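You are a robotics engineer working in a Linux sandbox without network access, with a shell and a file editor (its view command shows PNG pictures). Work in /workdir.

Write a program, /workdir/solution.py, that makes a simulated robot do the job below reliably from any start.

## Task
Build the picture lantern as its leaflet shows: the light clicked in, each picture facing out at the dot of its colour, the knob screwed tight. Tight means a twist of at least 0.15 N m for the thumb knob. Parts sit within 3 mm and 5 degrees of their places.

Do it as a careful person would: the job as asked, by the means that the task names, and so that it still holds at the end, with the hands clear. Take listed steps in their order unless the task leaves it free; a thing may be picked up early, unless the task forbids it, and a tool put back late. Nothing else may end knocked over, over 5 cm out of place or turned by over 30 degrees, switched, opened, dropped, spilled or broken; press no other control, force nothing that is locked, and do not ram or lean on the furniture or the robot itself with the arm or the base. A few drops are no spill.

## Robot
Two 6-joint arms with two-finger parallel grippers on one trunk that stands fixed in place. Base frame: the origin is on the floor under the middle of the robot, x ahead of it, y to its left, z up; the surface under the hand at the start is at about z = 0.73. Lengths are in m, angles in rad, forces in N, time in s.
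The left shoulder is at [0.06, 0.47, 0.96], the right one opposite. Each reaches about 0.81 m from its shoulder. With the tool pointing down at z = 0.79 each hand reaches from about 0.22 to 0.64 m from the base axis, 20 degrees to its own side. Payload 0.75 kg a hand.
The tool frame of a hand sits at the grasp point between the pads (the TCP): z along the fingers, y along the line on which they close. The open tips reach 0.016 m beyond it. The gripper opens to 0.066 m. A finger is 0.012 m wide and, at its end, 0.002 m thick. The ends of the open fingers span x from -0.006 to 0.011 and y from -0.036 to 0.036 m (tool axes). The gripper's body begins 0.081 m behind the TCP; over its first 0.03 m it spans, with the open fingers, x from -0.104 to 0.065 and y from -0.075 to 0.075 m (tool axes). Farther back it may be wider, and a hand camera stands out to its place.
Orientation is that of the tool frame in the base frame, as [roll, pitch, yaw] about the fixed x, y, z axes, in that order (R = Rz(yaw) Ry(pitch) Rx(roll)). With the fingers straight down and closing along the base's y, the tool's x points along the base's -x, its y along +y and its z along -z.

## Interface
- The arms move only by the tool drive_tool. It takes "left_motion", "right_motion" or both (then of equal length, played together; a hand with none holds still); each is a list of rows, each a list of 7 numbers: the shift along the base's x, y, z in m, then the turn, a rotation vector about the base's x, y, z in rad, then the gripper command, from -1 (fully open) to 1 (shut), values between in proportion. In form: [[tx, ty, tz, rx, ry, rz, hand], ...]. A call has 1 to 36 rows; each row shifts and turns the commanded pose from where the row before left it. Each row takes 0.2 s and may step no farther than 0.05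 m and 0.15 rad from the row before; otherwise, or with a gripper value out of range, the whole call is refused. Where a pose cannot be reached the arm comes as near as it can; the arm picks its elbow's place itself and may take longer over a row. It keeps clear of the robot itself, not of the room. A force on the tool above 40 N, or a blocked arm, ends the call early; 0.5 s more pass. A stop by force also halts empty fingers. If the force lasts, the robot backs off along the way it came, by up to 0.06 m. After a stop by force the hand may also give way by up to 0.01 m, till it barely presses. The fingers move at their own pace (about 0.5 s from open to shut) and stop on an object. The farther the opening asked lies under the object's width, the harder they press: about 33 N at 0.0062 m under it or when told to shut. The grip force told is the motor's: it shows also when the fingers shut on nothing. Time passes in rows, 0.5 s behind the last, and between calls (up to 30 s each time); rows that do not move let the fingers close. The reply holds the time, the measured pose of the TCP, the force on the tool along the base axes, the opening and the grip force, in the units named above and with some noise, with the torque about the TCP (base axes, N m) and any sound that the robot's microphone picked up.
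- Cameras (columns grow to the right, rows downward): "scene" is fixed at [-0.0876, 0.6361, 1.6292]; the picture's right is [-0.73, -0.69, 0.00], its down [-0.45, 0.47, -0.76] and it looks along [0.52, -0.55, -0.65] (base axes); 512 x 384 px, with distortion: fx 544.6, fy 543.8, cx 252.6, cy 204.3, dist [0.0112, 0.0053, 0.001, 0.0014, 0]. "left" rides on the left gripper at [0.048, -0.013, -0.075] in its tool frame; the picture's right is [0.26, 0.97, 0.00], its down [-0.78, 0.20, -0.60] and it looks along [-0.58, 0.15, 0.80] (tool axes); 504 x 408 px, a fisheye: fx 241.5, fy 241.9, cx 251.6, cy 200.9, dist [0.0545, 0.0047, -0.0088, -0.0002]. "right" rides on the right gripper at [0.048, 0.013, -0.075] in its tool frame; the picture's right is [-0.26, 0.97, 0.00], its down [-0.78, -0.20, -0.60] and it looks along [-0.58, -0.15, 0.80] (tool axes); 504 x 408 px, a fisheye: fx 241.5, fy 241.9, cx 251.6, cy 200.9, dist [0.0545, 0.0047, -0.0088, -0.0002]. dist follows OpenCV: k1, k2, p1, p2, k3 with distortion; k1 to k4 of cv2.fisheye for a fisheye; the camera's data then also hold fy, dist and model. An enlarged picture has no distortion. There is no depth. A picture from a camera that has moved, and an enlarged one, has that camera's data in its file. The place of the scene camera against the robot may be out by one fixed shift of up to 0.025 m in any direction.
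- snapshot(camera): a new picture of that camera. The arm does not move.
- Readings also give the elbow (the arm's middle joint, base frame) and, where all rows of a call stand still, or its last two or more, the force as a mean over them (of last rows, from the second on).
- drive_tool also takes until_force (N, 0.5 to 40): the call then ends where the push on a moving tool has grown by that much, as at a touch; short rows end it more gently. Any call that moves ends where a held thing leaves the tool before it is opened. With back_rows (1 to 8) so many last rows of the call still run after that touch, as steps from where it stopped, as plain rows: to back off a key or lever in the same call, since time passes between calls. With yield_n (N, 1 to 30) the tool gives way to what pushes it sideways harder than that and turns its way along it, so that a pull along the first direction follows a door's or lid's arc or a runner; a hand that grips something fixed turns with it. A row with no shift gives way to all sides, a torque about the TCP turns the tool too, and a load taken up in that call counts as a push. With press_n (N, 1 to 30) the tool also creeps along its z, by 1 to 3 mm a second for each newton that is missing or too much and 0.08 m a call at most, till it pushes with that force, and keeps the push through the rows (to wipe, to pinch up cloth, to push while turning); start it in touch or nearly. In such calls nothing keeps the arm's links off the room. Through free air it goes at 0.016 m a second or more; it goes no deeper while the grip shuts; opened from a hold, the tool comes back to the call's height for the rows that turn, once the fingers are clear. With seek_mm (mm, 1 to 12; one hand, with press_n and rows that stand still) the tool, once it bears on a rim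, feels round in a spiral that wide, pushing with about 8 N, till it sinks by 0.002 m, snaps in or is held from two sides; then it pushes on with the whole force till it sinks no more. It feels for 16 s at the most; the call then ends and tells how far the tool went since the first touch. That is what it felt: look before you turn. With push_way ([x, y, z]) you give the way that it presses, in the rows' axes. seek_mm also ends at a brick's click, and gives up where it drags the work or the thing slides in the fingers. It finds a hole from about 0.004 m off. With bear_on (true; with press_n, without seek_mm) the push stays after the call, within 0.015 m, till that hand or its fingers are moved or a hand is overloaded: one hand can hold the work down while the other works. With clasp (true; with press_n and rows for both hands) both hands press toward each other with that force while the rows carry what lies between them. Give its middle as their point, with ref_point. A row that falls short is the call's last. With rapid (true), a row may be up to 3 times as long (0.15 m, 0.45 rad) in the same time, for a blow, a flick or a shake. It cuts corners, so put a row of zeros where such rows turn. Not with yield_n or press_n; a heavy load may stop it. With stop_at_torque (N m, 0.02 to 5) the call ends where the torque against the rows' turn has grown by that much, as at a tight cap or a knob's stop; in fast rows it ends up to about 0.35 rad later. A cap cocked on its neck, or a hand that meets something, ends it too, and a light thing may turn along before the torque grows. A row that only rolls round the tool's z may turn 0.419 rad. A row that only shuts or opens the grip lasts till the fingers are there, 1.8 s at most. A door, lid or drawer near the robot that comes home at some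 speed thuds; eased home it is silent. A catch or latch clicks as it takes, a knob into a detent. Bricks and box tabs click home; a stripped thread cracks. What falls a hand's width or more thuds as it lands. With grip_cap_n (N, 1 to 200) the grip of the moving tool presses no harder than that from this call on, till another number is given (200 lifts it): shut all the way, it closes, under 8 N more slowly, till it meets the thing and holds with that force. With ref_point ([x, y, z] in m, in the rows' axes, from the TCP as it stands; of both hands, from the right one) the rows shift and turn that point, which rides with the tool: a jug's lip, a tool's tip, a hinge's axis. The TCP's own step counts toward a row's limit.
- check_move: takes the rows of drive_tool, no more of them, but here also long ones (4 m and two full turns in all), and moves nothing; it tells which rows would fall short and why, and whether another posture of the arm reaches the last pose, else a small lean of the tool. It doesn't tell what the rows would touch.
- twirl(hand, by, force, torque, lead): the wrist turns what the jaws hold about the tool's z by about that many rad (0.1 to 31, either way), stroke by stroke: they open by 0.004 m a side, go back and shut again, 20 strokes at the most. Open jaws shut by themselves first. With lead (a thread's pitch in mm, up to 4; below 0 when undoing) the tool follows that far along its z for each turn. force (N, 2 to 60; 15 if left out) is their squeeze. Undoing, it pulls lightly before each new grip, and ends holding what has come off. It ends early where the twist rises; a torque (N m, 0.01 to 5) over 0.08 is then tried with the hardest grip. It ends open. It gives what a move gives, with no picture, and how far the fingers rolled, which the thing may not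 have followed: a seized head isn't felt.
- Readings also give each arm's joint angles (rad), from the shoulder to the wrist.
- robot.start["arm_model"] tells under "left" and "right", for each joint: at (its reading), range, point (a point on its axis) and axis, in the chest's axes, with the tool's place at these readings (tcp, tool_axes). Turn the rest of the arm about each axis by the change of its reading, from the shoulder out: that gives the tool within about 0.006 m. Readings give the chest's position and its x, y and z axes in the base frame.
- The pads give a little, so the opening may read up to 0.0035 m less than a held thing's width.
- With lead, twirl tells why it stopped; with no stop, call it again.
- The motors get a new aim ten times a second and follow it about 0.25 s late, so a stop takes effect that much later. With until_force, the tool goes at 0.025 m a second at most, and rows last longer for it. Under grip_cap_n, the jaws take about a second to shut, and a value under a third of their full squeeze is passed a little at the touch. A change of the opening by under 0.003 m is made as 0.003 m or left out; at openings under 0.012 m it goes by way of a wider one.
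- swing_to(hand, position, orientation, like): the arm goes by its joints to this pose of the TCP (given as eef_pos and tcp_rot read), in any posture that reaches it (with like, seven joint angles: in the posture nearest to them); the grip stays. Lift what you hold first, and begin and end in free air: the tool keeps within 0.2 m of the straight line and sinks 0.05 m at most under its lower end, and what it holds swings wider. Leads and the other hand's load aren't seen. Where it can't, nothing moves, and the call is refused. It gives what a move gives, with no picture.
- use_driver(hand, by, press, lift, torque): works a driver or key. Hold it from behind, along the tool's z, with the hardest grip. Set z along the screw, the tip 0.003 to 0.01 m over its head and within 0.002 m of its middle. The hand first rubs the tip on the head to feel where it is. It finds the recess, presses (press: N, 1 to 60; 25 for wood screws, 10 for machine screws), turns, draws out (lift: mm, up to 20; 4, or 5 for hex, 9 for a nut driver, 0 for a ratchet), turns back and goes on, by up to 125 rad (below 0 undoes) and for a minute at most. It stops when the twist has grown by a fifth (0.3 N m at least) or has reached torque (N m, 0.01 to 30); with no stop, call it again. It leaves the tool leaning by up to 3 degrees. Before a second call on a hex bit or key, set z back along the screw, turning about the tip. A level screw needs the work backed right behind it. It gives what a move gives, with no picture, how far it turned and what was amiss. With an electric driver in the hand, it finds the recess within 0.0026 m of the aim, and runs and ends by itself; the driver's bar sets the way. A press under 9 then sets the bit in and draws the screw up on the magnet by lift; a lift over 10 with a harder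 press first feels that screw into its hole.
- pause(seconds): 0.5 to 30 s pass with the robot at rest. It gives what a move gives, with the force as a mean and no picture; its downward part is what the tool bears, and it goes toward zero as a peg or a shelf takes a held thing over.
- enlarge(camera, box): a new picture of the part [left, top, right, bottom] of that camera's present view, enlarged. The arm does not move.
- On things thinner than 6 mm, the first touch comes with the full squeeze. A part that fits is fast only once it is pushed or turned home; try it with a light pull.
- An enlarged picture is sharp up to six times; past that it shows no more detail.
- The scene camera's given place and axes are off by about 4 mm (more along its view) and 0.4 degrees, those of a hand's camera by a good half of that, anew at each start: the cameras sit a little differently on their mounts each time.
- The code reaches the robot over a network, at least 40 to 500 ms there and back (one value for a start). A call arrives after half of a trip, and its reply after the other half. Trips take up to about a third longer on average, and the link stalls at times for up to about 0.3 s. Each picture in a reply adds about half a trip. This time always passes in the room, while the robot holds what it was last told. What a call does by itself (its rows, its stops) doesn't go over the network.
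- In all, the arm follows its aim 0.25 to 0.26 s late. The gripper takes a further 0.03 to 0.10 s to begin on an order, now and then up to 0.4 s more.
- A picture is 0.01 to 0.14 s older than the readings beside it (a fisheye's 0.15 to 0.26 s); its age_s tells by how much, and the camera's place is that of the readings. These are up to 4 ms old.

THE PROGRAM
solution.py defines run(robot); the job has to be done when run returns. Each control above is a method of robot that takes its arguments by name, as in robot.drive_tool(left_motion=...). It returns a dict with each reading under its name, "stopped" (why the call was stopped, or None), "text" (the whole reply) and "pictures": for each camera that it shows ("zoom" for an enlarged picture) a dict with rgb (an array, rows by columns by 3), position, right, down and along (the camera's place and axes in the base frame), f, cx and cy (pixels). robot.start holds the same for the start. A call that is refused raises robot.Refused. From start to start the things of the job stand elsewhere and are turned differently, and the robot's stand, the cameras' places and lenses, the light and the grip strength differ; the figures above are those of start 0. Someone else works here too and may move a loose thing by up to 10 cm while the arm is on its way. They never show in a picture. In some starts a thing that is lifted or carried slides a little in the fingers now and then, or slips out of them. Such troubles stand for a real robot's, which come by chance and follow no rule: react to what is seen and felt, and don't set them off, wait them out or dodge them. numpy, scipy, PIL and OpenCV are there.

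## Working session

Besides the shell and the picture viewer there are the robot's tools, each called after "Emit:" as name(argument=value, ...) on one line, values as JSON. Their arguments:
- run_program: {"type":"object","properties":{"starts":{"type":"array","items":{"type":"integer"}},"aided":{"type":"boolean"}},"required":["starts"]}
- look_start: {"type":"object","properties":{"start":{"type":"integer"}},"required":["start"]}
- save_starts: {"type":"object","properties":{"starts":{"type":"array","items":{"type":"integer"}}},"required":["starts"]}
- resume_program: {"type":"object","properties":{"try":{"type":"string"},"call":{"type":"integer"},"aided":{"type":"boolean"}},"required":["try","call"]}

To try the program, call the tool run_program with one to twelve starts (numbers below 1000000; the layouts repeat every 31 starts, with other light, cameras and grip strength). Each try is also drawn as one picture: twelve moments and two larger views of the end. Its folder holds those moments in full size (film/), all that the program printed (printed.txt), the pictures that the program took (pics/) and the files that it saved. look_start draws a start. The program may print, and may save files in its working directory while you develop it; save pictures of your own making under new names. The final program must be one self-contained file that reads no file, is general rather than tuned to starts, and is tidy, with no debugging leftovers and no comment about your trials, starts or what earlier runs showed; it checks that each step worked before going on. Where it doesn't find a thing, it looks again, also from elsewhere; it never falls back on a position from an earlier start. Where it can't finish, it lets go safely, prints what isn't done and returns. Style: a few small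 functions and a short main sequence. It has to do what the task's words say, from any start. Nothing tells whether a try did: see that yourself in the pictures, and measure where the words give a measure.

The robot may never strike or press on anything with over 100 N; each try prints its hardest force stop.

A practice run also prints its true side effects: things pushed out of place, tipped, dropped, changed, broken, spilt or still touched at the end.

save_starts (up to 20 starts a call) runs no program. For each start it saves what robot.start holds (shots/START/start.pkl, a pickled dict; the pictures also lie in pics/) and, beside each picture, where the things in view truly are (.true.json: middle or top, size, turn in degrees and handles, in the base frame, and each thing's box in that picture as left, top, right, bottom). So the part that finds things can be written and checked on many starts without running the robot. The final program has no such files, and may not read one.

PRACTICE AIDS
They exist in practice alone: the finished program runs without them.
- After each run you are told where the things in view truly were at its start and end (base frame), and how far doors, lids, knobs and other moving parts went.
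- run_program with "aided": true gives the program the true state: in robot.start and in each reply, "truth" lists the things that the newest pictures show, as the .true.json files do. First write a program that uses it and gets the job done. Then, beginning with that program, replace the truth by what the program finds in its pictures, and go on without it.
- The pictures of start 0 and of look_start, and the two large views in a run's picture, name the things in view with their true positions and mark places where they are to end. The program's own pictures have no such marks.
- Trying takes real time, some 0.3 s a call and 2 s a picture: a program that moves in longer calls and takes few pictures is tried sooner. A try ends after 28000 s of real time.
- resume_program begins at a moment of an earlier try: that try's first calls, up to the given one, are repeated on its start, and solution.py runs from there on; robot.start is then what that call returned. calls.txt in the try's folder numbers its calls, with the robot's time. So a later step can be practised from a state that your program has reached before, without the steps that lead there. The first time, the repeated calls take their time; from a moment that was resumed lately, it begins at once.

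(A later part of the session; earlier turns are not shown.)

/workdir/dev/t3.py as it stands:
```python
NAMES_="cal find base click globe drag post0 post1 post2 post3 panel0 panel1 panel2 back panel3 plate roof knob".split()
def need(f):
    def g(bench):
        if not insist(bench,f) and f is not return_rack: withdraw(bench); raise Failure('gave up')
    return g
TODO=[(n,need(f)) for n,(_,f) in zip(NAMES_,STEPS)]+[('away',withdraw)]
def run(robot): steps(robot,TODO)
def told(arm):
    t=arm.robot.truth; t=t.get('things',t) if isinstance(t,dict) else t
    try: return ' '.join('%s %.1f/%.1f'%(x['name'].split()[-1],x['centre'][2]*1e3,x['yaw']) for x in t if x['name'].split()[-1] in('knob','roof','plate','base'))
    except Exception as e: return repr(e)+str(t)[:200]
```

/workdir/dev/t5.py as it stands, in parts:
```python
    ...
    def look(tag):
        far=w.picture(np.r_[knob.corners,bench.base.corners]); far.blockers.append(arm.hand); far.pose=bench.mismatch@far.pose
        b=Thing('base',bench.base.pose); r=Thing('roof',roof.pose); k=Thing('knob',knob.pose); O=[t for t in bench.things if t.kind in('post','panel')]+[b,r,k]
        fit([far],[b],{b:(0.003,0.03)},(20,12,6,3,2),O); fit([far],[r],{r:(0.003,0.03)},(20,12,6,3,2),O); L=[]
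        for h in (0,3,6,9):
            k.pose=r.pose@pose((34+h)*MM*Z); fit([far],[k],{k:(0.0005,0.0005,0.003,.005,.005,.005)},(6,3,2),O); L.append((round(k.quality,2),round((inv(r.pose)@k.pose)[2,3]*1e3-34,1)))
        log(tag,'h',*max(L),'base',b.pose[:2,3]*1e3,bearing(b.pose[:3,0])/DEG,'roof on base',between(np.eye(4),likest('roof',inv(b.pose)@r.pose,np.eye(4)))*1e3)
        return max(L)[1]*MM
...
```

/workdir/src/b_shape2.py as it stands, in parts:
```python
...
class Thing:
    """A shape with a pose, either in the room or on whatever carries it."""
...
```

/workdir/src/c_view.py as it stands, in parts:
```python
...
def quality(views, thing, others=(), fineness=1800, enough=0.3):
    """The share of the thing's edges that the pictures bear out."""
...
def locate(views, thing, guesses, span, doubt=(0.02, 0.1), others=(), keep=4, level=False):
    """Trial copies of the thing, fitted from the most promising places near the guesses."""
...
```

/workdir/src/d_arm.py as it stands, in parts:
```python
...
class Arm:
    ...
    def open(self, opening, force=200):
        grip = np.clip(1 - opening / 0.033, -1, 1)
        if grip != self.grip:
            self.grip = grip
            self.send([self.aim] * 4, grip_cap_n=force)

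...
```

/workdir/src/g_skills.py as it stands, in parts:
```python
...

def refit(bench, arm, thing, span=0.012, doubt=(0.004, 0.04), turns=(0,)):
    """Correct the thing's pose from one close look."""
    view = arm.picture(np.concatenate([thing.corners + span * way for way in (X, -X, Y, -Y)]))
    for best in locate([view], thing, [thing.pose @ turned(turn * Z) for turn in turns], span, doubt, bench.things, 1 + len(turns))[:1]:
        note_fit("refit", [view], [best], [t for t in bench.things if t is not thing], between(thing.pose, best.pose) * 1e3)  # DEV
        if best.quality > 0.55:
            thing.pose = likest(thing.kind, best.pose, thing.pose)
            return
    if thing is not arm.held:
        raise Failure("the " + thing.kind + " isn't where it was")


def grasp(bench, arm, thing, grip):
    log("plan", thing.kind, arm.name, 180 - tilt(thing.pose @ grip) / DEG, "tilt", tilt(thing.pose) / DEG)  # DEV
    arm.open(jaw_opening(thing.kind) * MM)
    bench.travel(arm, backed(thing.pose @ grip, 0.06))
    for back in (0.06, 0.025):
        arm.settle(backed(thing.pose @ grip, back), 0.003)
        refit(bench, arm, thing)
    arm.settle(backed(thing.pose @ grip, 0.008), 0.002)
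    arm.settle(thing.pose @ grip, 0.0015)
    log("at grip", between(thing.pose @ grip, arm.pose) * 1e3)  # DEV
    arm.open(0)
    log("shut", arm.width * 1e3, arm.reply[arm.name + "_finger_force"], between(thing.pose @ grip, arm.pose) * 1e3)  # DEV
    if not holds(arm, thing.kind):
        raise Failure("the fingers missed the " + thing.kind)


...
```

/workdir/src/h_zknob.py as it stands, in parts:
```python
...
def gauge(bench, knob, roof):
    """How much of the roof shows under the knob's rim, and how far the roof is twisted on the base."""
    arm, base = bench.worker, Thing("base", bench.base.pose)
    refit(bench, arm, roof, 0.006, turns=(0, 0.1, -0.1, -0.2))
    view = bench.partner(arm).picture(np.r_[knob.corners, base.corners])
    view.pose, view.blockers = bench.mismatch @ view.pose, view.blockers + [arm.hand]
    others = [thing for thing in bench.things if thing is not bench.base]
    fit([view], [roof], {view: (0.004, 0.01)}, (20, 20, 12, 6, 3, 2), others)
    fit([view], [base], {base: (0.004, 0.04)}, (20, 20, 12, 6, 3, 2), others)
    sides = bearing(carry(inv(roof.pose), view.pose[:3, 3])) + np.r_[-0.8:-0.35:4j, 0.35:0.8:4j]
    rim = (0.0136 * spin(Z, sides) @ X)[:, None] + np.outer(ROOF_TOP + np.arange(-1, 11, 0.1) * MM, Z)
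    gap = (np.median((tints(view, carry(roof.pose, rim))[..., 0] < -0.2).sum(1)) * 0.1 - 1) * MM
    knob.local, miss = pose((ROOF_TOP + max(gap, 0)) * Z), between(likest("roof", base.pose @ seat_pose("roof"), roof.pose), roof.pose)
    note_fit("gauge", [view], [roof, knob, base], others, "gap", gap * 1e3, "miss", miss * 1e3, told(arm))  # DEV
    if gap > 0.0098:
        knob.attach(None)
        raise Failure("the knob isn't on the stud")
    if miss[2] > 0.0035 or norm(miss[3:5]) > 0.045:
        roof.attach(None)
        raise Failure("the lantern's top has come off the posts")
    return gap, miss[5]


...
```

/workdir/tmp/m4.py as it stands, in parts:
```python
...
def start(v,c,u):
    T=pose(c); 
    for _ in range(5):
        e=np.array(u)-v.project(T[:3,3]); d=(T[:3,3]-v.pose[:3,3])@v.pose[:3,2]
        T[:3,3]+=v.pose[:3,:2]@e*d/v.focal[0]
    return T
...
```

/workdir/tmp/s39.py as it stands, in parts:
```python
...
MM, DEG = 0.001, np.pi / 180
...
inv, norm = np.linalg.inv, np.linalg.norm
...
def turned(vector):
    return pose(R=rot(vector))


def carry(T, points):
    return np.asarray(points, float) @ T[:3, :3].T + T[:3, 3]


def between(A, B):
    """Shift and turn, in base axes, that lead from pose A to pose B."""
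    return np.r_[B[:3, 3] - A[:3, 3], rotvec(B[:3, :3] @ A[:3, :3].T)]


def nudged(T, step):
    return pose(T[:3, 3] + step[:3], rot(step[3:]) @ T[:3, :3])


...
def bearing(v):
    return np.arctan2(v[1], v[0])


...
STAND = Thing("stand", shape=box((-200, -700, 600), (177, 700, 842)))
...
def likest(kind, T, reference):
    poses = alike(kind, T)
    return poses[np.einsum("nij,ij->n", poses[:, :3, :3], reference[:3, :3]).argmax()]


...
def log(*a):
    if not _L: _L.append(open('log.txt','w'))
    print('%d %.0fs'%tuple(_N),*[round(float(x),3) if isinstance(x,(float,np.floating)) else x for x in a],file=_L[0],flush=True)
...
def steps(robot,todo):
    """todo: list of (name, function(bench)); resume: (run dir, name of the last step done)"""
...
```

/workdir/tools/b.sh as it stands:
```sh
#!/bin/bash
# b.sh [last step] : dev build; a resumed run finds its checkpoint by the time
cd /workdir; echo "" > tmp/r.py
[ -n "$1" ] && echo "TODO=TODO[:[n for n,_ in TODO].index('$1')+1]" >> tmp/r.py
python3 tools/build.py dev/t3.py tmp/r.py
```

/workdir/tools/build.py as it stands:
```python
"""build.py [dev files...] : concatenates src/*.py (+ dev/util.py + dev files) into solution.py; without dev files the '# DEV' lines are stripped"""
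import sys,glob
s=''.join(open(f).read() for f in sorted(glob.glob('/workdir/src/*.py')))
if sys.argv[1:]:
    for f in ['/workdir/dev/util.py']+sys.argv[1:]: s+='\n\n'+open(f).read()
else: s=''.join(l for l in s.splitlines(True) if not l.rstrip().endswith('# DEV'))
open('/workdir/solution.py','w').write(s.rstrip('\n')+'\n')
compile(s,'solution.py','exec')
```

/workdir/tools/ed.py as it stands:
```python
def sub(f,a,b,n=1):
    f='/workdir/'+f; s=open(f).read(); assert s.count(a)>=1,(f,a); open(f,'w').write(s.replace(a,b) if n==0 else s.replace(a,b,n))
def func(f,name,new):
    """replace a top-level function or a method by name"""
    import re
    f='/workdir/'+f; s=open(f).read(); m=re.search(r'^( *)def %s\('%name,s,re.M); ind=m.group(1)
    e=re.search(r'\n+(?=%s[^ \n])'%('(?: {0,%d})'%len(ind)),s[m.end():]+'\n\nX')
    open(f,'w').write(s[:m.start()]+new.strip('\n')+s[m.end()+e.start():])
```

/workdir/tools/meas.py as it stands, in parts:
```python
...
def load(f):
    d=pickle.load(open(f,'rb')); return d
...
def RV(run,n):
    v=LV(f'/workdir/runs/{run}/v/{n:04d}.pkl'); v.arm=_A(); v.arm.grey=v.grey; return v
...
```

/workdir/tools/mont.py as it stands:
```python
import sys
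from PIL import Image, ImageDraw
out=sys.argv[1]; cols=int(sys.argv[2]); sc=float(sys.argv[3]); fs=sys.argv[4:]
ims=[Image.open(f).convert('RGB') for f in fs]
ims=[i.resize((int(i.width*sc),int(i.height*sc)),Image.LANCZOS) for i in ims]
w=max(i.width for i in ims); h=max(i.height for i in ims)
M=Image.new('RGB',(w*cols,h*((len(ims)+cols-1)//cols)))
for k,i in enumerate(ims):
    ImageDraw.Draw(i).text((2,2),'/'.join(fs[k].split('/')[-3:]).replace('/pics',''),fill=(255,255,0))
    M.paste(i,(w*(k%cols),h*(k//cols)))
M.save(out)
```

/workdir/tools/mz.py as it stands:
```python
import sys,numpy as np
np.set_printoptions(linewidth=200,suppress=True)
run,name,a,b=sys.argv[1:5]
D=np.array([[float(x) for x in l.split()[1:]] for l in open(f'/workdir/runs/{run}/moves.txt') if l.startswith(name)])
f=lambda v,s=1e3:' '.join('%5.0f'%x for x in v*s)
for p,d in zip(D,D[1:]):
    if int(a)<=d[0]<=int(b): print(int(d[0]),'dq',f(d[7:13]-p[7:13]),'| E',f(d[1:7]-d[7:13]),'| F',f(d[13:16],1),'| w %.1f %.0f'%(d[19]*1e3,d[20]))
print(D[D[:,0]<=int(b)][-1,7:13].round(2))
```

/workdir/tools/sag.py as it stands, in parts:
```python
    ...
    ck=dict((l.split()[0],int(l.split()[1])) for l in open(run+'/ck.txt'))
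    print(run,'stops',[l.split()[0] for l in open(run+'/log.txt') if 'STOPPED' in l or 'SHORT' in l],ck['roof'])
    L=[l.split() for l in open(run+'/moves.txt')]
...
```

View /workdir/tmp/m.png

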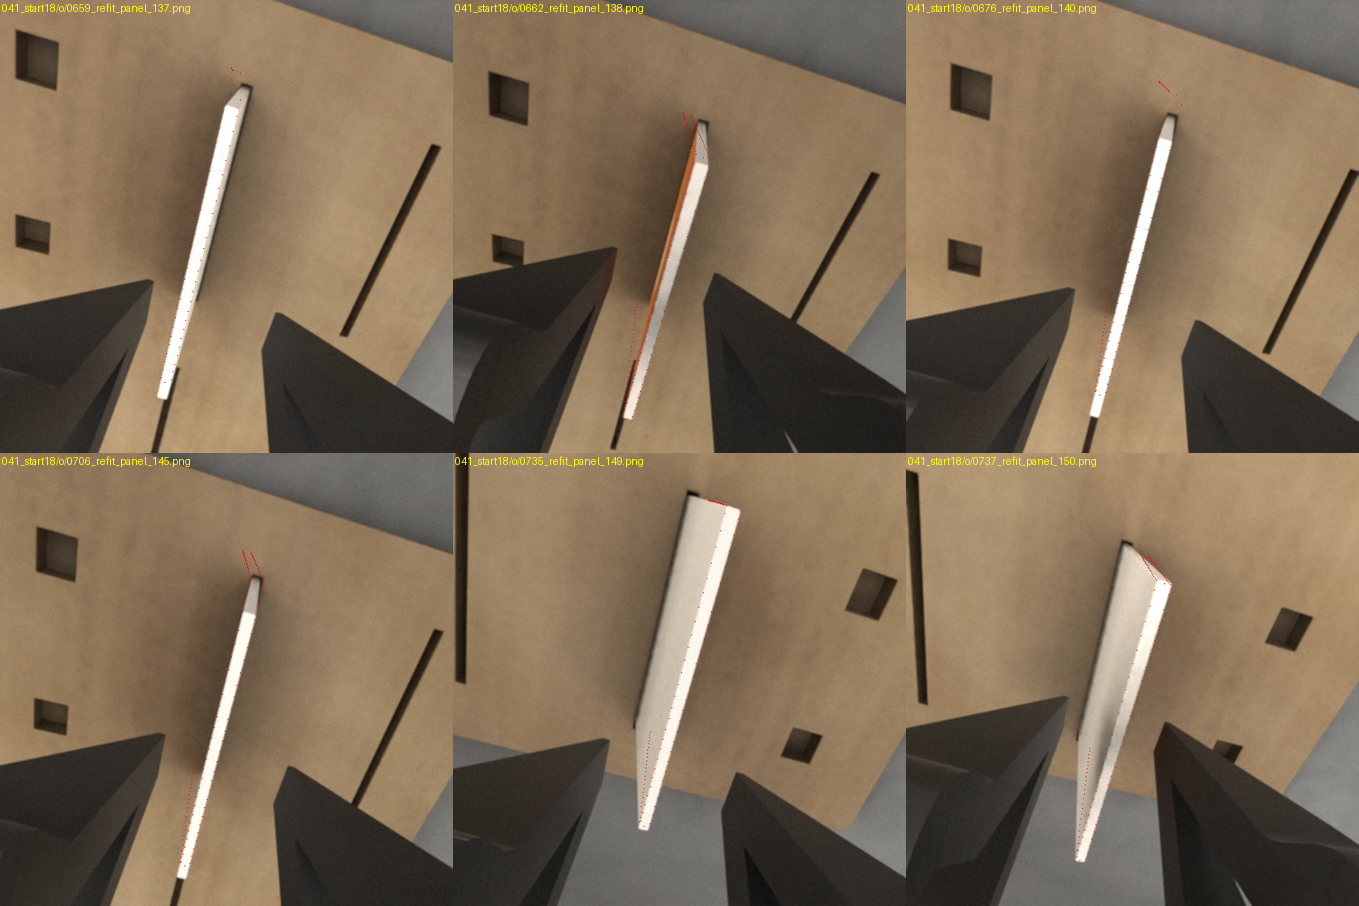

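```bash
cd /workdir; cat tools/insp.py; cat tools/obs.py | head -30
```

```text
# replay every logged inspect of loose parts with the present code
exec(open('/workdir/tools/meas.py').read())
import types,time
def note_fit(*a): pass
for f in sorted(sum([glob.glob('/workdir/runs/%s/o/*inspect_*.pkl'%r) for r in sys.argv[2:]],[])):
    run=f.split('/')[-3]; d=load(f); kind=d['things'][0][0]
    if kind not in sys.argv[1].split(','): continue
    V=[RV(run,n) for n,_ in d['views']]
    for v in V: v.blockers.append(STAND)
    b=Bench.__new__(Bench); b.things=[Thing(k,T) for k,T in d['others']]
    for t in b.all('tray'): t.pose=resting('tray',t.middle,0,0,bearing(t.pose[:3,0]))
    th=Thing(*d['things'][0]); old=th.pose; b.things.append(th); b.views=lambda t:V
    def nofind(*a): raise Failure('lost')
    b.find=nofind
    t0=time.time()
    try: b.inspect(th); r='%s q%.2f %s rival %s'%((th.pose[:3,3]*1e3).round(),b.fits[0][2],b.fits[0][:2],[f[:2] for f in b.fits if abs(f[1]-b.fits[0][1])>20][:1])
    except Failure as e: r=str(e)+str(b.fits[:1])
    r=r.replace('np.float64','')+' %.0fs'%(time.time()-t0); print(run[9:],f.split('/')[-1][:4],kind,'was',(old[:3,3]*1e3).round(),round(tilt(old)/DEG),'now',r,flush=True)
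exec(open('/workdir/tools/meas.py').read())
def rec(f):
    run=f.split('/')[-3]; d=load(f); near,far=[RV(run,n) for n,_ in d['views']]
    near.pose,far.pose=[p for _,p in d['views']]
    near.blockers.append(STAND); far.blockers+=[STAND,Thing('hand',near.tool,shape=hand_shape(round(near.width*1e3)))]
    thing=Thing(*d['things'][0]); base=Thing(*d['things'][1]); parts=[Thing(k,inv(base.pose)@T,base) for k,T in d['things'][2:]]
    return near,far,thing,base,parts
```

```bash
cd /workdir; python3 - <<'E'
import sys; sys.path.insert(0,'tools')
from ed import *
f='src/g_skills.py'
sub(f,"doubt=(0.004, 0.04), turns=(0,)):","doubt=(0.004, 0.04), turns=()):")
sub(f,'''    """Correct the thing's pose from one close look."""''','''    """Correct the thing's pose from one close look; it may also have turned by about one of these rotation vectors."""''')
sub(f,"[thing.pose @ turned(turn * Z) for turn in turns], span, doubt, bench.things, 1 + len(turns))","[thing.pose @ turned(turn) for turn in (0 * Z, *turns)], span, doubt, bench.things, 2 + len(turns))")
sub(f,'''        refit(bench, arm, thing)
''','''        refit(bench, arm, thing, turns=np.outer((0.05, -0.05, 0.1, -0.1), Y) if thing.kind == "panel" else ())
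''')
sub('src/h_zknob.py',"turns=(0, 0.1, -0.1, -0.2)","turns=np.outer((0.1, -0.1, -0.2), Z)")
E
bash tools/b.sh; cat > tools/lean.py <<'E'
exec(open('/workdir/tools/meas.py').read())
def note_fit(*a): pass
for run in sorted(sum([glob.glob('/workdir/runs/%s'%r) for r in sys.argv[1:]],[])):
    L=[l for l in open(run+'/log.txt')]; out=[]
    for i,l in enumerate(L):
        if ' plan panel' in l:
            for m in [m for m in L[i+1:i+4] if ' refit ' in m][:2]:
                n=int(m.split()[0]); f=glob.glob(run+'/o/%04d_refit_panel*.pkl'%n)
                if not f: continue
                d=load(f[0]); v=RV(run.split('/')[-1],n); v.pose=d['views'][0][1]; v.blockers.append(STAND)
                th=Thing(*d['things'][0]); others=[Thing(k,T) for k,T in d['others']]
                q0=quality([v],th,others); ch=np.array([float(x) for x in m[m.rindex('[')+1:m.rindex(']')].split()])*1e-3
                prior=nudged(th.pose,-ch)
                best=locate([v],th,[prior@turned(t*Y) for t in (0,.05,-.05,.1,-.1)],0.012,(0.004,0.04),others,6)[0]
                e=between(np.eye(4),likest('panel',inv(th.pose)@best.pose,np.eye(4)))
                g=carry(inv(th.pose),carry(best.pose,[0,0,.058]))-[0,0,.058]
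                out.append('%.0f>%.0f(%.0f;%.1f)'%(q0*100,best.quality*100,e[4]/DEG,norm(g)*1e3))
    print(run[-11:],*out,flush=True)
E
python3 tools/lean.py 041_start18 041_start1[024] 041_start[349]
```

```text
041_start10 89>89(-0;0.0) 85>85(-0;0.0) 95>95(-0;0.0) 95>95(-0;0.1) 95>95(-0;0.0) 95>95(0;0.0) 95>95(0;0.0) 90>95(4;1.9) 92>93(-3;1.8) 95>94(0;0.6)
041_start12 90>90(0;0.0) 93>94(0;0.2) 90>90(0;0.0) 81>81(0;0.0) 93>93(-0;0.0) 93>95(1;0.4) 92>92(0;0.0) 95>95(-0;0.0) 95>95(-0;0.1) 80>88(-2;2.7)
041_start14 94>94(-0;0.0) 79>79(-0;0.2) 88>88(-0;0.0) 89>89(-0;0.0) 91>91(0;0.0) 91>91(0;0.0) 91>91(-0;0.0) 92>95(1;0.8) 89>89(-0;0.0) 93>93(0;0.0)
041_start18 90>90(0;0.0) 92>92(0;0.0) 92>92(-0;0.0) 91>91(0;0.0) 85>85(-0;0.0) 84>85(-0;0.9) 75>84(6;13.3) 50>89(5;2.6) 56>90(4;12.9) 47>90(4;6.5) 48>90(4;9.7) 45>89(4;7.5) 47>87(4;7.7) 82>95(5;3.3) 94>90(5;2.8)
/041_start3 92>92(0;0.0) 92>93(0;0.1) 85>85(0;0.0) 81>82(-0;0.1) 89>89(-0;0.0) 92>95(1;0.4) 90>90(-0;0.0) 92>95(0;0.3) 73>90(-4;4.4) 87>89(-0;0.8)
/041_start4 87>87(0;0.0) 91>91(-0;0.0) 93>93(-0;0.0) 91>91(-0;0.0) 87>87(-0;0.0) 95>95(0;0.0) 74>86(-3;10.5) 88>88(-0;0.0) 87>87(0;0.1) 89>95(1;0.5) 95>95(0;0.0) 80>89(1;2.5)
/041_start9 93>93(-0;0.0) 95>95(-0;0.0) 90>90(-0;0.0) 95>95(0;0.0) 88>88(-0;0.0) 90>91(-0;0.1) 91>91(-0;0.0) 95>95(0;0.0) 95>96(2;2.0) 86>86(0;0.0)
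```

```bash
cd /workdir; sed -i "s|out.append('%.0f>%.0f(%.0f;%.1f)'%(q0\*100,best.quality\*100,e\[4\]/DEG,norm(g)\*1e3))|out.append('%.0f>%.0f(%.0f;%s)\\\\n'%(q0*100,best.quality*100,e[4]/DEG,(carry(best.pose,[0,0,.058])*1e3).round())) if norm(g)>.0015 else 0|" tools/lean.py; python3 tools/lean.py 041_start18 041_start4; grep -h "refit" runs/041_start4/log.txt | grep panel | sed -n 10,20p | cut -c1-100
```

```text
041_start18 75>84(6;[509. 408. 797.])
 50>89(5;[507. 414. 796.])
 56>90(4;[507. 412. 798.])
 47>90(4;[507. 414. 796.])
 48>90(4;[507. 415. 799.])
 45>89(4;[507. 415. 799.])
 47>87(4;[507. 415. 799.])
 82>95(5;[508. 412. 793.])
 94>90(5;[508. 412. 793.])

/041_start4 74>86(-3;[307. -16. 821.])
 80>89(1;[552. 352. 789.])

668 1212s refit [668] panel q0.95 at [588.6 384.1 733.6] tilt 0.6 yaw 175.6; [ 0.06 -1.17 -0.53 -8.5
675 1222s refit [675] panel q0.86 at [589.2 384.5 773.8] tilt 0.1 yaw 175.5; [  0.03  -0.75   0.14 -
681 1237s refit [681] panel q0.88 at [301.  -15.5 875.2] tilt 0.8 yaw -85.4; [ 0.02  0.17  0.17  2.4
751 1350s refit [751] panel q0.74 at [298.8 -18.3 762. ] tilt 1.9 yaw -87.3; [ 0.12  1.33  1.38 -3.9
753 1352s refit [753] panel q0.88 at [299.  -18.3 762.1] tilt 1.8 yaw -87.2; [ 0.19  0.01  0.17 -1.4
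759 1362s refit [759] panel q0.84 at [297.8 -21.  872.1] tilt 1.1 yaw -87.1; [-1.16 -0.38 -0.34 -0.3
765 1379s refit [765] panel q0.86 at [298.2 -13.4 872.1] tilt 0.5 yaw -85.3; [-0.03 -0.03 -0.33 -0.6
819 1455s refit [819] panel q0.87 at [516.1 388.2 733.4] tilt 0.3 yaw 175.4; [ 0.05  0.89 -1.77 -3.8
821 1458s refit [821] panel q0.89 at [516.1 388.  732.8] tilt 0.4 yaw 175.5; [ 0.04 -0.22 -0.62 -2.4
847 1528s refit [847] panel q0.95 at [551.1 353.6 733.7] tilt 0.3 yaw 175.0; [-0.66 -1.95 -0.3   5.8
849 1530s refit [849] panel q0.80 at [551.3 353.9 733.2] tilt 0.0 yaw 175.1; [ 0.28  0.29 -0.5  -5.4
```

```bash
cd /workdir; python3 - <<'E'
s=open('dev/t3.py').read()
s=s.replace("def run(robot): steps(robot,TODO)","def run(robot): steps(robot,TODO[:-1]+[('knob2',need(fit_knob))]*(abs(robot.start['t']-1700.2)<.1)+TODO[-1:])")
open('dev/t3.py','w').write(s)
E
bash tools/b.sh; timeout 550 python3 tools/mock.py 3 2>&1 | tail -5
```

```text
start 3: done
   calls 578 pics 215 t 1020 cpu 6
```

Emit:
resume_program(try="041_start8", call=891)

```text
start 8: the program ran to its end; ended at 2049 s after 565 calls; force stops 0; side effects: none; picture: runs/042_start8/film.png
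truly, at the start (base frame, m): lantern base middle [0.534, 0.051, 0.743], turned -19.0 degrees; corner post middle [0.49, 0.375, 0.79], turned -90.0 degrees; corner post middle [0.49, 0.315, 0.79], turned -90.0 degrees; corner post middle [0.49, 0.255, 0.79], turned -90.0 degrees; corner post middle [0.49, 0.195, 0.79], turned -90.0 degrees; blue picture panel middle [0.633, 0.345, 0.779], turned -90.0 degrees; orange picture panel middle [0.56, 0.345, 0.779], turned -90.0 degrees; green picture panel middle [0.56, 0.225, 0.779], turned -90.0 degrees; purple picture panel middle [0.633, 0.225, 0.779], turned -90.0 degrees; light globe middle [0.415, -0.083, 0.751], turned 59.0 degrees; ceiling plate middle [0.561, -0.196, 0.772], turned 87.0 degrees; lantern roof middle [0.662, -0.401, 0.762], turned -30.0 degrees; light module middle [0.49, -0.335, 0.752], turned 180.0 degrees; thumb knob middle [0.434, -0.174, 0.746], turned 79.0 degrees; lantern wall board middle [0.56, 0.285, 0.738], turned -90.0 degrees; lantern roof board middle [0.56, -0.245, 0.738], turned -90.0 degrees
truly, at the end (base frame, m): lantern base middle [0.293, 0.032, 0.743], turned -18.0 degrees; corner post middle [0.351, 0.062, 0.799], turned -108.0 degrees; corner post middle [0.322, -0.026, 0.799], turned -108.0 degrees; corner post middle [0.235, 0.003, 0.799], turned 162.0 degrees; corner post middle [0.263, 0.09, 0.799], turned -108.0 degrees; blue picture panel middle [0.278, -0.011, 0.8], turned -19.0 degrees; orange picture panel middle [0.337, 0.018, 0.8], turned 71.0 degrees; green picture panel middle [0.307, 0.076, 0.8], turned 161.0 degrees; purple picture panel middle [0.249, 0.046, 0.8], turned -109.0 degrees; light globe middle [0.293, 0.032, 0.791], turned 88.0 degrees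; ceiling plate middle [0.293, 0.032, 0.871], turned 161.0 degrees; lantern roof middle [0.292, 0.032, 0.871], turned 73.0 degrees; thumb knob middle [0.293, 0.032, 0.897], turned 0.0 degrees; lantern wall board middle [0.545, 0.304, 0.738], turned -97.0 degrees; lantern roof board middle [0.56, -0.245, 0.738], turned -90.0 degrees; yellow t-shirt middle [0.434, -0.728, 0.768], its own corners (two of the hem, then the upper outer ends) [[0.418, -0.748, 0.735], [0.427, -0.697, 0.736], [0.398, -0.644, 0.735], [0.485, -0.774, 0.735]], the middle of its top edge [0.43, -0.702, 0.804], 18% lying open
resume (0.2999999999999545, -41, '041_start8', 'roof')
trouble: the knob doesn't get tight
done
```

Emit:
resume_program(try="041_start8", call=1139)

```text
start 8: the program ran to its end; ended at 1708 s after 0 calls; force stops 0; side effects: lantern knob is still touched; picture: runs/043_start8/film.png
truly, at the start (base frame, m): lantern base middle [0.534, 0.051, 0.743], turned -19.0 degrees; corner post middle [0.49, 0.375, 0.79], turned -90.0 degrees; corner post middle [0.49, 0.315, 0.79], turned -90.0 degrees; corner post middle [0.49, 0.255, 0.79], turned -90.0 degrees; corner post middle [0.49, 0.195, 0.79], turned -90.0 degrees; blue picture panel middle [0.633, 0.345, 0.779], turned -90.0 degrees; orange picture panel middle [0.56, 0.345, 0.779], turned -90.0 degrees; green picture panel middle [0.56, 0.225, 0.779], turned -90.0 degrees; purple picture panel middle [0.633, 0.225, 0.779], turned -90.0 degrees; light globe middle [0.415, -0.083, 0.751], turned 59.0 degrees; ceiling plate middle [0.561, -0.196, 0.772], turned 87.0 degrees; lantern roof middle [0.662, -0.401, 0.762], turned -30.0 degrees; light module middle [0.49, -0.335, 0.752],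 turned 180.0 degrees; thumb knob middle [0.434, -0.174, 0.746], turned 79.0 degrees; lantern wall board middle [0.56, 0.285, 0.738], turned -90.0 degrees; lantern roof board middle [0.56, -0.245, 0.738], turned -90.0 degrees
truly, at the end (base frame, m): lantern base middle [0.293, 0.032, 0.743], turned -18.0 degrees; corner post middle [0.351, 0.062, 0.799], turned -108.0 degrees; corner post middle [0.323, -0.026, 0.799], turned -108.0 degrees; corner post middle [0.235, 0.003, 0.799], turned 162.0 degrees; corner post middle [0.263, 0.09, 0.799], turned -108.0 degrees; blue picture panel middle [0.279, -0.012, 0.8], turned -18.0 degrees; orange picture panel middle [0.337, 0.018, 0.8], turned 72.0 degrees; green picture panel middle [0.308, 0.076, 0.8], turned 162.0 degrees; purple picture panel middle [0.249, 0.046, 0.8], turned -107.0 degrees; light globe middle [0.293, 0.032, 0.791], turned 88.0 degrees; ceiling plate middle [0.258, 0.057, 0.912], turned 133.0 degrees; lantern roof middle [0.258, 0.057, 0.912], turned 40.0 degrees; thumb knob middle [0.26, 0.057, 0.938], turned -40.0 degrees; lantern wall board middle [0.545, 0.304, 0.738], turned -97.0 degrees; lantern roof board middle [0.56, -0.245, 0.738], turned -90.0 degrees
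resume (3.900000000000091, -41, '041_start8', 'away')
done
```

```bash
cd /workdir; cat > tools/kl.sh <<'E'
grep -v "^ \|^$\|inspect\|refit\|at grip\|observe\|enter\|sink\|loaded" /workdir/runs/$1/log.txt | awk -v c=${2:-0} '$1+0>=c' | sed -E 's/ +/ /g; s/\[ /[/g; s/ \]/]/g; s/ [0-9]+s / /; s/gauge.*gap /gap /; s/([0-9]\.[0-9])[0-9]+([] ])/\1\2/g; s/\. / /g; s/\.\]/]/g' | cut -c1-170 | head -${3:-100}
E
bash tools/kl.sh 042_start8; sed -n '1136,1143p' runs/041_start8/calls.txt
```

```text
898 plan knob right 42.2 tilt 42.29
911 shut 26.9 30.1 [-0.7 -3.7 -1.0 -7.4 3.5 -2.7]
925 align [-0.7 0.1 1.0 4.5 7.3 1.7] change [0.2 0.0 -0.1 0.8 3.9 0.1]
937 on stud [-0.0 0.8 7.4 14.3 -3.4 2.9]
952 gap 2.9 miss [0.1 -0.3 1.3 -2.1 0.7 43.5] 
957 clasp [-0.6 0.5 8.2] 27.4
961 stroke -1.3 [8.3 5.5 2.5] [14 9] [1.9 -0.7]
966 gap 2.5 miss [0.5 -0.4 1.3 -2.3 1.0 42.2] 
972 clasp [0.2 0.6 6.8] 27.5
978 stroke -0.6 [6.8 5.8 3.8 2.9] [9 9 12] [2.0 -1.9]
983 gap 2.7 miss [0.3 0.1 1.2 -4.0 1.3 37.9] 
988 clasp [1.6 -1.5 8.3] 27.7
992 stroke -1.3 [8.4 4.1 0.6] [13 8] [4.0 -4.6]
997 gap 2.6 miss [-0.0 0.5 1.3 -2.3 0.1 40.3] 
1002 clasp [0.5 -1.1 6.3] 27.5
1008 stroke -0.6 [6.3 5.4 3.6 0.8] [8 11 7] [2.1 -5.5]
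1013 gap 2.7 miss [-0.2 0.8 1.2 -5.3 1.2 52.8] 
1021 clasp [-0.2 -1.0 9.3] 27.4
1025 stroke -1.2 [9.4 5.8 2.8] [5 15] [0.6 -5.1]
1030 gap 2.8 miss [-0.2 1.1 1.4 -1.1 0.5 44.9] 
1035 clasp [-1.4 1.9 7.5] 27.5
1043 stroke -0.0 [7.5 5.3 4.2 3.3 1.4] [9 10 11 9] [2.6 -3.6]
1048 gap 2.6 miss [-0.0 1.5 1.2 -4.9 2.3 41.5] 
1053 clasp [0.4 -0.7 6.4] 27.0
1063 stroke 0.6 [6.4 6.2 5.9 5.5 3.8 2.3] [12 7 7 10 8] [1.6 -5.6]
1068 gap 2.5 miss [-0.6 1.8 1.1 -4.5 1.8 46.2] 
1074 clasp [-0.5 2.0 10.5] 27.2
1080 clasp [1.3 -0.9 7.1] 27.0
1090 stroke 0.6 [7.2 5.9 5.7 5.1 3 -0.3] [11 15 15 12 6] [3.5 -7.8]
1095 gap 2.6 miss [-0.4 0.7 1.2 -4.4 1.4 52.2] 
1103 clasp [0.0 0.0 8.6] 27.4
1107 stroke -1.3 [8.7 4.8 -0.2] [8 10] [1.0 -3.4]
1112 gap 2.4 miss [-0.6 1.3 1.4 -1.3 0.0 45.7] 
1117 clasp [-0.1 0.3 7.9] 27.7
1121 stroke -1.2 [8 4.8 -0.9] [11 8] [2.0 -3.4]
1126 gap 2.2 miss [-0.1 1.6 1.1 -4.5 2.2 39.8] 
1131 clasp [-0.3 0.4 6.2] 27.5
1135 stroke -1.3 [6.2 4.8 2.9] [9 15] [2.0 -2.1]
1140 gap 2.2 miss [-0.2 1.7 1.1 -5.6 1.6 39.6] 
1145 clasp [0.2 -0.1 7.6] 27.2
1149 stroke -1.3 [7.7 5.4 2.3] [13 14] [2.5 -4.0]
1154 gap 2.1 miss [-0.4 1.5 1.1 -5.1 2.3 45.3] 
1162 clasp [-0.6 1.4 9.6] 27.5
1166 stroke -1.3 [9.7 4.9 1.7] [10 9] [2.4 -2.8]
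1171 gap 2.2 miss [-0.6 1.4 1.3 -3.7 0.2 43.5] 
1176 clasp [-0.3 -0.8 6.3] 27.2
1180 stroke -1.3 [6.3 4.8 2.5] [7 9] [2.5 -4.3]
1185 gap 1.9 miss [0.3 -0.0 1.2 -4.5 0.3 47.0] 
1190 clasp [-0.3 -0.5 7.4] 27.7
1194 stroke -1.3 [7.5 5.3 2.4] [11 15] [1.6 -5.1]
1199 gap 1.9 miss [0.0 0.5 1.2 -4.5 0.2 40.7] 
1204 clasp [-1.2 -0.0 7.0] 26.9
1210 stroke -0.6 [7 4.2 3.6 0.9] [14 8 7] [1.6 -5.3]
1210 RETRY Failure("the knob doesn't get tight") 
1222 gap 1.5 miss [0.2 0.4 1.5 -0.3 0.7 44.2] 
1227 clasp [-0.4 -0.5 7.5] 27.7
1231 stroke -1.3 [7.5 4.8 1.6] [12 9] [1.8 -4.9]
1236 gap 1.4 miss [0.3 -0.2 1.4 -0.2 0.3 45.7] 
1247 clasp [0.7 -0.8 6.0] 26.9
1253 clasp [0.0 -0.2 6.8] 26.9
1264 tight idle 0.0 [0 0 -4 3 3 6 -3 5 4 0 2 2] [1 -1.8 1.5]
1271 gap 1.2 miss [0.2 0.2 1.5 2.6 -1.1 40.2] 
1280 clasp [1.1 -0.3 5.4] 27.4
1287 clasp [0.8 -1.4 6.9] 27.4
1293 stroke -0.6 [7 5.4 3.1 0.2] [14 9 11] [2.8 -5.0]
1298 gap 1.3 miss [-0.6 -0.0 1.4 -0.4 1.0 41.1] 
1308 clasp [0.7 -0.4 6.8] 26.4
1319 tight idle 0.0 [0 0 2 3 2 -1 6 -2 6 -0 -0 8] [1.0 -1.9 5.5]
1326 gap 1.1 miss [-1.1 1.0 1.5 1.0 -0.3 41.1] 
1334 clasp [0.0 0.7 7.4] 27.2
1350 stroke 2.5 [7.4 7.1 6.6 6.3 6.1 5.5 5.2 4.6 2.2] [10 8 9 7 8 10 7 10] [-2.0 -1.2]
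1355 gap 0.7 miss [-0.5 0.9 1.4 -3.3 1.0 30.9] 
1367 clasp [0.0 -0.5 6.4] 26.4
1374 clasp [0.9 -0.1 6.6] 26.4
1385 tight idle 0.0 [0 0 -2 1 1 3 2 2 -0 1 -1 2] [0.8 -1.2 5.1]
1392 gap 0.9 miss [-1.1 0.4 1.6 2.1 -0.7 30.3] 
1397 clasp [0.9 -0.2 7.3] 27.2
1401 stroke -1.2 [7.3 5.3 1.2] [8 13] [3.0 -3.5]
1406 gap 0.9 miss [-0.3 -0.4 1.4 -0.1 -0.8 29.9] 
1416 clasp [2.7 -2.0 7.7] 26.4
1426 clasp [-0.3 0.4 8.8] 26.4
1442 tight idle 0.0 [0 0 10 10 9 11 12 12 20 18 20 24 22 25 17 19 18] [0.8 -1.6 1.2]
1449 gap 0.9 miss [-0.5 -0.1 1.3 -1.9 0.4 19.2] 
1452 gap 0.7 miss [-0.5 -0.2 1.3 -1.7 1.0 19.7] 
1452 CHECKPOINT knob 1452
1456 CHECKPOINT away 1456
1136 1699.2 s drive_tool
1137 1700.2 s drive_tool
1138 1700.3 s enlarge
1139 1700.7 s enlarge
1140 1704.0 s drive_tool
1141 1705.4 s drive_tool
1142 1710.5 s drive_tool
1143 1711.9 s drive_tool
```

```bash
cd /workdir; python3 tools/mont.py tmp/m.png 3 0.9 runs/042_start8/o/0952_gauge*.png runs/042_start8/o/1095_gauge*.png runs/042_start8/o/1452_gauge*.png; for r in 041_start18 041_start8 041_start9; do bash tools/kl.sh $r 880 | grep gap | awk '{printf "%s ",$3}'; echo; done; python3 tools/mz.py 042_start8 left 1030 1043
```

```text
3.0 3.2 3.1 2.9 2.8 1.9 1.2 0.9 0.9 0.8 
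6.4 5.5 4.6 3.5 2.6 1.8 1.0 0.2 0.2 0.2 0.3 
6.5 5.5 4.7 3.6 2.6 1.8 1.1 0.7 0.7 0.8 
1031 dq     3     4   104    -3  -103     0 | E     0   -12    20     3   -18   -19 | F    -0    -1     2 | w 65.8 0
1032 dq    -0    20   -23     8    17    -6 | E     0   -17    14     4   -24   -25 | F    -4     7    -2 | w 65.8 0
1033 dq     0    -0    -0     2    -0    -5 | E    -5   -30    22     0   -25   -17 | F    -0     1    -1 | w 65.8 0
1034 dq     0    -1     2    -5    -5     1 | E    -5   -29    21     5   -20   -18 | F     1    -2    -1 | w 27.5 6
1035 dq    -0     1    -1    -1    -3    -2 | E    -4   -31    23     3   -22   -20 | F     2    -3     2 | w 27.5 6
1036 dq     0    -1     2     1     2    -2 | E    -4   -11    31     1   -27   -20 | F    -0    -1     6 | w 27.5 6
1037 dq    -1     0     6     6   -14   637 | E    -3   -12    25     3   -22    -9 | F     0    -1     4 | w 27.5 6
1038 dq    -1     1    -1     1     4    -2 | E    -3   -12    34     1   -29   -20 | F    -1     1     6 | w 27.5 7
1039 dq     1    -1     5    -1   -12   638 | E    -4   -12    29     3   -29    -9 | F    -2     3     4 | w 27.5 6
1040 dq    -0     0    -1    -1     2     0 | E    -4   -12    34     2   -28   -22 | F    -1     2     6 | w 27.5 6
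1041 dq     0     1     2    -2    -8   633 | E    -4   -13    32    -2   -30    -4 | F     1    -1     5 | w 27.7 6
1042 dq     0    -0     1    -1     0     1 | E    -5   -11    32     2   -25   -23 | F     0    -1     4 | w 27.7 6
1043 dq    -1     1     4    -5    -3   636 | E    -4   -12    28    -4   -27    -5 | F    -2     5     4 | w 27.7 7
[-1.08  0.56  1.27  0.01  1.34 -0.06]
```

View /workdir/tmp/m.png

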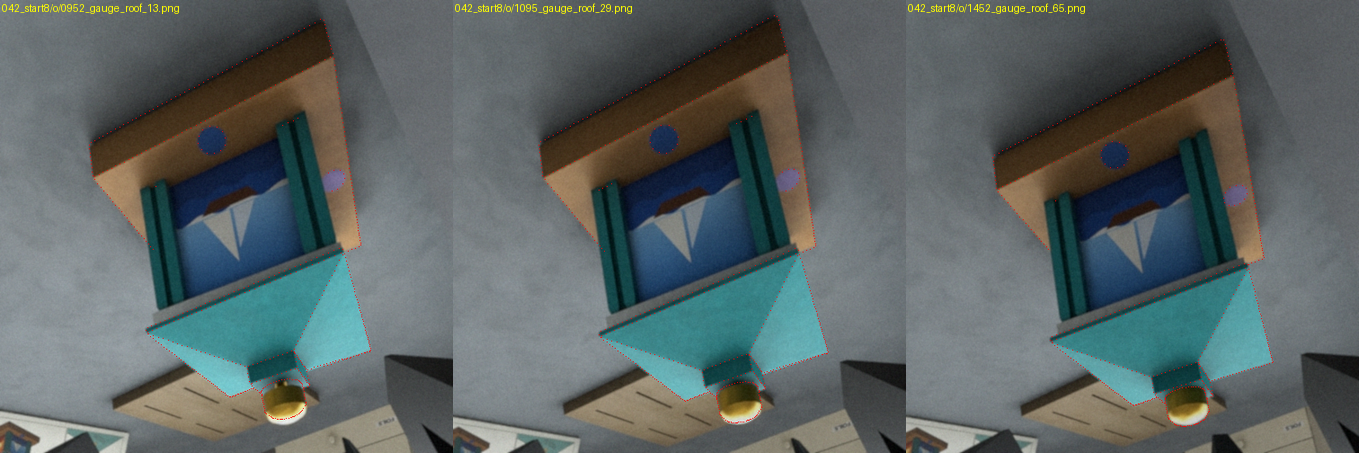

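```bash
cd /workdir; cat > tools/el.py <<'E'
exec(open('/workdir/tools/meas.py').read())
for run in sorted(sum([glob.glob('/workdir/runs/%s*'%a) for a in sys.argv[1:]],[])):
    F=sorted(glob.glob(run+'/o/*gauge*.pkl'))
    if not F: continue
    d=load(F[0]); T=dict(d['things'])['roof']; c=carry(inv(T),d['views'][0][1][:3,3])-[0,0,.034]
    print(run[14:],(d['views'][0][1][:3,3]*1e3).round(),'dist %.0f elev %.0f'%(norm(c)*1e3,np.degrees(np.arctan2(c[2],norm(c[:2])))),'az %.0f'%(np.degrees(bearing(c))%90),end=' | ')
    print(*[l.split('gap ')[1].split()[0] for l in open(run+'/log.txt') if ' gauge ' in l][:12])
E
python3 tools/el.py 039 041 042; cat tools/meas.py
```

```text
039_start1 [ 150.  262. 1012.] dist 298 elev 25 az 33 | 6.25 5.3 4.35 3.5 2.55 1.7 1.05 0.95 0.6 0.65 0.65 0.75
039_start13 [ 152.  261. 1015.] dist 300 elev 24 az 28 | 6.85 5.7 4.65 3.7 2.8 2.05 1.2 0.8 1.05 0.8 0.95 0.85
039_start19 [ 155.  267. 1015.] dist 299 elev 25 az 29 | 5.8 4.85 3.95 3.0 2.25 1.4 0.95 0.9 0.75 0.85 0.9 0.8
039_start2 [ 153.  264. 1015.] dist 299 elev 25 az 60 | 6.35 5.35 4.3 3.2 2.2 1.55 0.8 0.65 0.6 0.55 0.55
039_start5 [ 153.  262. 1009.] dist 298 elev 24 az 43 | 6.65 5.55 4.7 3.7 2.75 1.85 1.0 0.6 0.6 0.6 0.6
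039_start6 [ 244.  298. 1012.] dist 299 elev 24 az 74 | 6.4 5.4 4.35 3.35 2.4 1.55 0.75 0.65 0.3 0.45 0.25 0.35
039_start7 [ 158.  261. 1010.] dist 298 elev 24 az 40 | 5.85 5.1 4.3 4.15 2.9 1.85 1.6 0.85 0.95 0.65 0.65 0.65
041_start10 [ 156.  271. 1011.] dist 300 elev 24 az 38 | 6.2 5.1 4.15 3.1 2.2 1.25 0.7 0.2 0.25 0.25 0.25
041_start11 [ 152.  261. 1018.] dist 302 elev 24 az 44 | 7.05 6.1 4.95 3.95 3.0 2.3
041_start12 [ 242.  295. 1010.] dist 298 elev 24 az 38 | 6.65 5.55 4.55 3.55 2.7 1.7 1.05 0.95 0.6 0.6 0.6
041_start14 [ 152.  268. 1011.] dist 301 elev 24 az 51 | 6.4 5.1 4.05 3.05 2.2 1.15 0.65 0.6 0.45 0.55 0.55
041_start16 [ 154.  267. 1017.] dist 301 elev 24 az 18 | 6.8 5.65 4.75 3.8 2.8 2.05 1.3 0.6 0.7 0.5 0.65 0.6
041_start18 [ 179. -201. 1015.] dist 300 elev 25 az 51 | 3.0 3.25 3.1 2.9 2.8 1.95 1.25 0.95 0.95 0.85
041_start3 [ 236.  300. 1018.] dist 300 elev 25 az 33 | 6.7 5.85 5.35 8.45 8.05
041_start4 [ 158.  266. 1013.] dist 301 elev 24 az 27 | 5.85 5.25 4.45 3.25 2.3 1.5 0.9 0.75 0.75 0.7 0.75
041_start8 [ 155.  259. 1012.] dist 297 elev 24 az 51 | 6.45 5.5 4.6 3.55 2.65 1.85 1.05 0.2 0.25 0.25 0.35
041_start9 [ 155.  253. 1011.] dist 298 elev 24 az 34 | 6.55 5.5 4.7 3.6 2.65 1.8 1.15 0.7 0.75 0.8
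042_start8 [ 159. -212. 1009.] dist 299 elev 24 az 77 | 2.95 2.55 2.7 2.6 2.7 2.8 2.6 2.5 2.6 2.4 2.2 2.25
import sys; sys.path.insert(0,'/workdir/src')
import glob
for _f in sorted(glob.glob('/workdir/src/*.py')): exec(compile(open(_f).read(),_f,'exec'))
import pickle
def load(f):
    d=pickle.load(open(f,'rb')); return d
def K(p): return np.array([[p['f'],0,p['cx']],[0,p.get('fy',p['f']),p['cy']],[0,0,1]])
def camT(p): return pose(p['position'],Rotation.from_matrix(np.c_[p['right'],p['down'],p['along']]).as_matrix())
def draw(view,items,sc=2):
    im=cv2.resize(view.rgb[...,::-1].astype(np.uint8),None,fx=sc,fy=sc,interpolation=cv2.INTER_CUBIC)
    for sh,T,col in items:
        p,_=sh.seen(carry(inv(T),view.pose[:3,3]))
        for u in view.project(carry(T,p)):
            if np.all(np.abs(u)<5000): cv2.circle(im,tuple(np.round((u+.5)*sc-.5).astype(int)),1,col,-1)
    return im
def rectify(view,T,z,half,res):
    g=np.arange(-half,half+1e-9,res)
    P=np.stack([*np.meshgrid(g,-g),np.full((len(g),len(g)),z)],-1)*MM
    return view.sample(view.project(carry(T,P)),view.rgb)[...,::-1].astype(np.uint8)
def mont(ims,cols,f):
    h=max(i.shape[0] for i in ims); w=max(i.shape[1] for i in ims)
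    M=np.zeros((h*((len(ims)+cols-1)//cols),w*cols,3),np.uint8)
    for k,i in enumerate(ims): M[h*(k//cols):h*(k//cols)+i.shape[0],w*(k%cols):w*(k%cols)+i.shape[1]]=i
    cv2.imwrite(f,M)
def pnp(v,P,U):
    Km=np.array([[v.focal[0],0,v.centre[0]],[0,v.focal[1],v.centre[1]],[0,0,1]])
    ok,r,t=cv2.solvePnP(np.array(P,float)*MM,np.array(U,float),Km,None,flags=cv2.SOLVEPNP_SQPNP)
    return v.pose@pose(t[:,0],rot(r[:,0]))
np.set_printoptions(precision=2,suppress=True,linewidth=160)
def V(n,run='004_start0'): return View(load(f'/workdir/runs/{run}/{n}.pkl')['pic'])
def escore(views,Ts,sh):
    tot=[]
    for v,T in zip(views,Ts):
        P,D=sh.seen(carry(inv(T),v.pose[:3,3])); k=v.inside(v.project(carry(T,P))); P,D=P[k],D[k]
        ac,pl,st=find_edges(v,carry(T,P),D@T[:3,:3].T,6)
        g=pl-(v.project(carry(T,P))*ac).sum(1,keepdims=True)
        tot.append(((st/(st+0.1))**2*(1/(1+(g/1.0)**2)+0.5/(1+(g/3)**2))).max(1))
    return np.concatenate(tot).mean()
def parfit(views,Ts,make,par,steps=(0.6,0.3,0.15,0.08,0.05),free=None,spread=(0.02,0.1)):
    par=dict(par)
    for st in steps:
        sh=make(**par); Ts=[fit([v],sh,T,spread=spread,reaches=(4,2,2))[0] for v,T in zip(views,Ts)]
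        for k in free or par:
            c=[par[k]+st*i for i in (-3,-2,-1,0,1,2,3)]
            s=[]
            for x in c:
                try: s.append(escore(views,Ts,make(**{**par,k:x})))
                except Exception: s.append(-1)
            par[k]=c[int(np.argmax(s))]
    print({k:round(x,2) for k,x in par.items()},max(s))
    return par,Ts
def LV(f):
    d=load(f); v=View.__new__(View); v.__dict__.update(d); v.rgb=d['rgb'].astype(np.float32); v.smooth=cv2.GaussianBlur(v.rgb,(0,0),0.7); v.blockers=[]; return v
def note_picture(*a): pass
def LV(f):
    d=load(f); v=View.__new__(View); v.__dict__.update(d)
    v.rgb=(cv2.imdecode(d['png'],1)[...,::-1] if 'png' in d else d['rgb']).astype(np.float32); v.smooth=cv2.GaussianBlur(v.rgb,(0,0),0.7); v.fields={}
    v.blockers=[Thing('f',d['tool'],shape=hand_shape(round(d['width']*1e3),True))]; return v
def draw(view,things,sc=2,others=(),col=(0,0,255)):
    im=cv2.resize(view.rgb[...,::-1].astype(np.uint8),None,fx=sc,fy=sc,interpolation=cv2.INTER_CUBIC)
    for t in things:
        for u in view.project(carry(t.pose,outline(view,t,others)[0])): cv2.circle(im,tuple(np.round((u+.5)*sc-.5).astype(int)),1 if sc>1.4 else 0,col,-1)
    return im
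NAMES={'lantern base':'base','light globe':'globe','ceiling plate':'plate','lantern roof':'roof','light module':'light','thumb knob':'knob','lantern roof board':'tray','lantern wall board':'rack','corner post':'post'}
class _A: pass
def RV(run,n):
    v=LV(f'/workdir/runs/{run}/v/{n:04d}.pkl'); v.arm=_A(); v.arm.grey=v.grey; return v
def scatter(series,xr,yr,size=220,step=10,title=''):
    im=np.full((size,size,3),255,np.uint8); P=lambda x,y:(int((x-xr[0])/(xr[1]-xr[0])*size),int(size-(y-yr[0])/(yr[1]-yr[0])*size))
    for g in range(-100,101,step):
        c=(120,)*3 if g==0 else (220,)*3; cv2.line(im,P(g,yr[0]),P(g,yr[1]),c); cv2.line(im,P(xr[0],g),P(xr[1],g),c)
    for (x,y),c in zip(series,[(255,0,0),(0,0,255),(0,160,0),(0,0,0)]):
        for a,b in zip(np.clip(x,*xr),np.clip(y,*yr)): cv2.circle(im,P(a,b),2,c,-1)
    cv2.putText(im,title,(3,12),0,0.4,(0,0,0)); cv2.rectangle(im,(0,0),(size-1,size-1),(0,0,0)); return im
```

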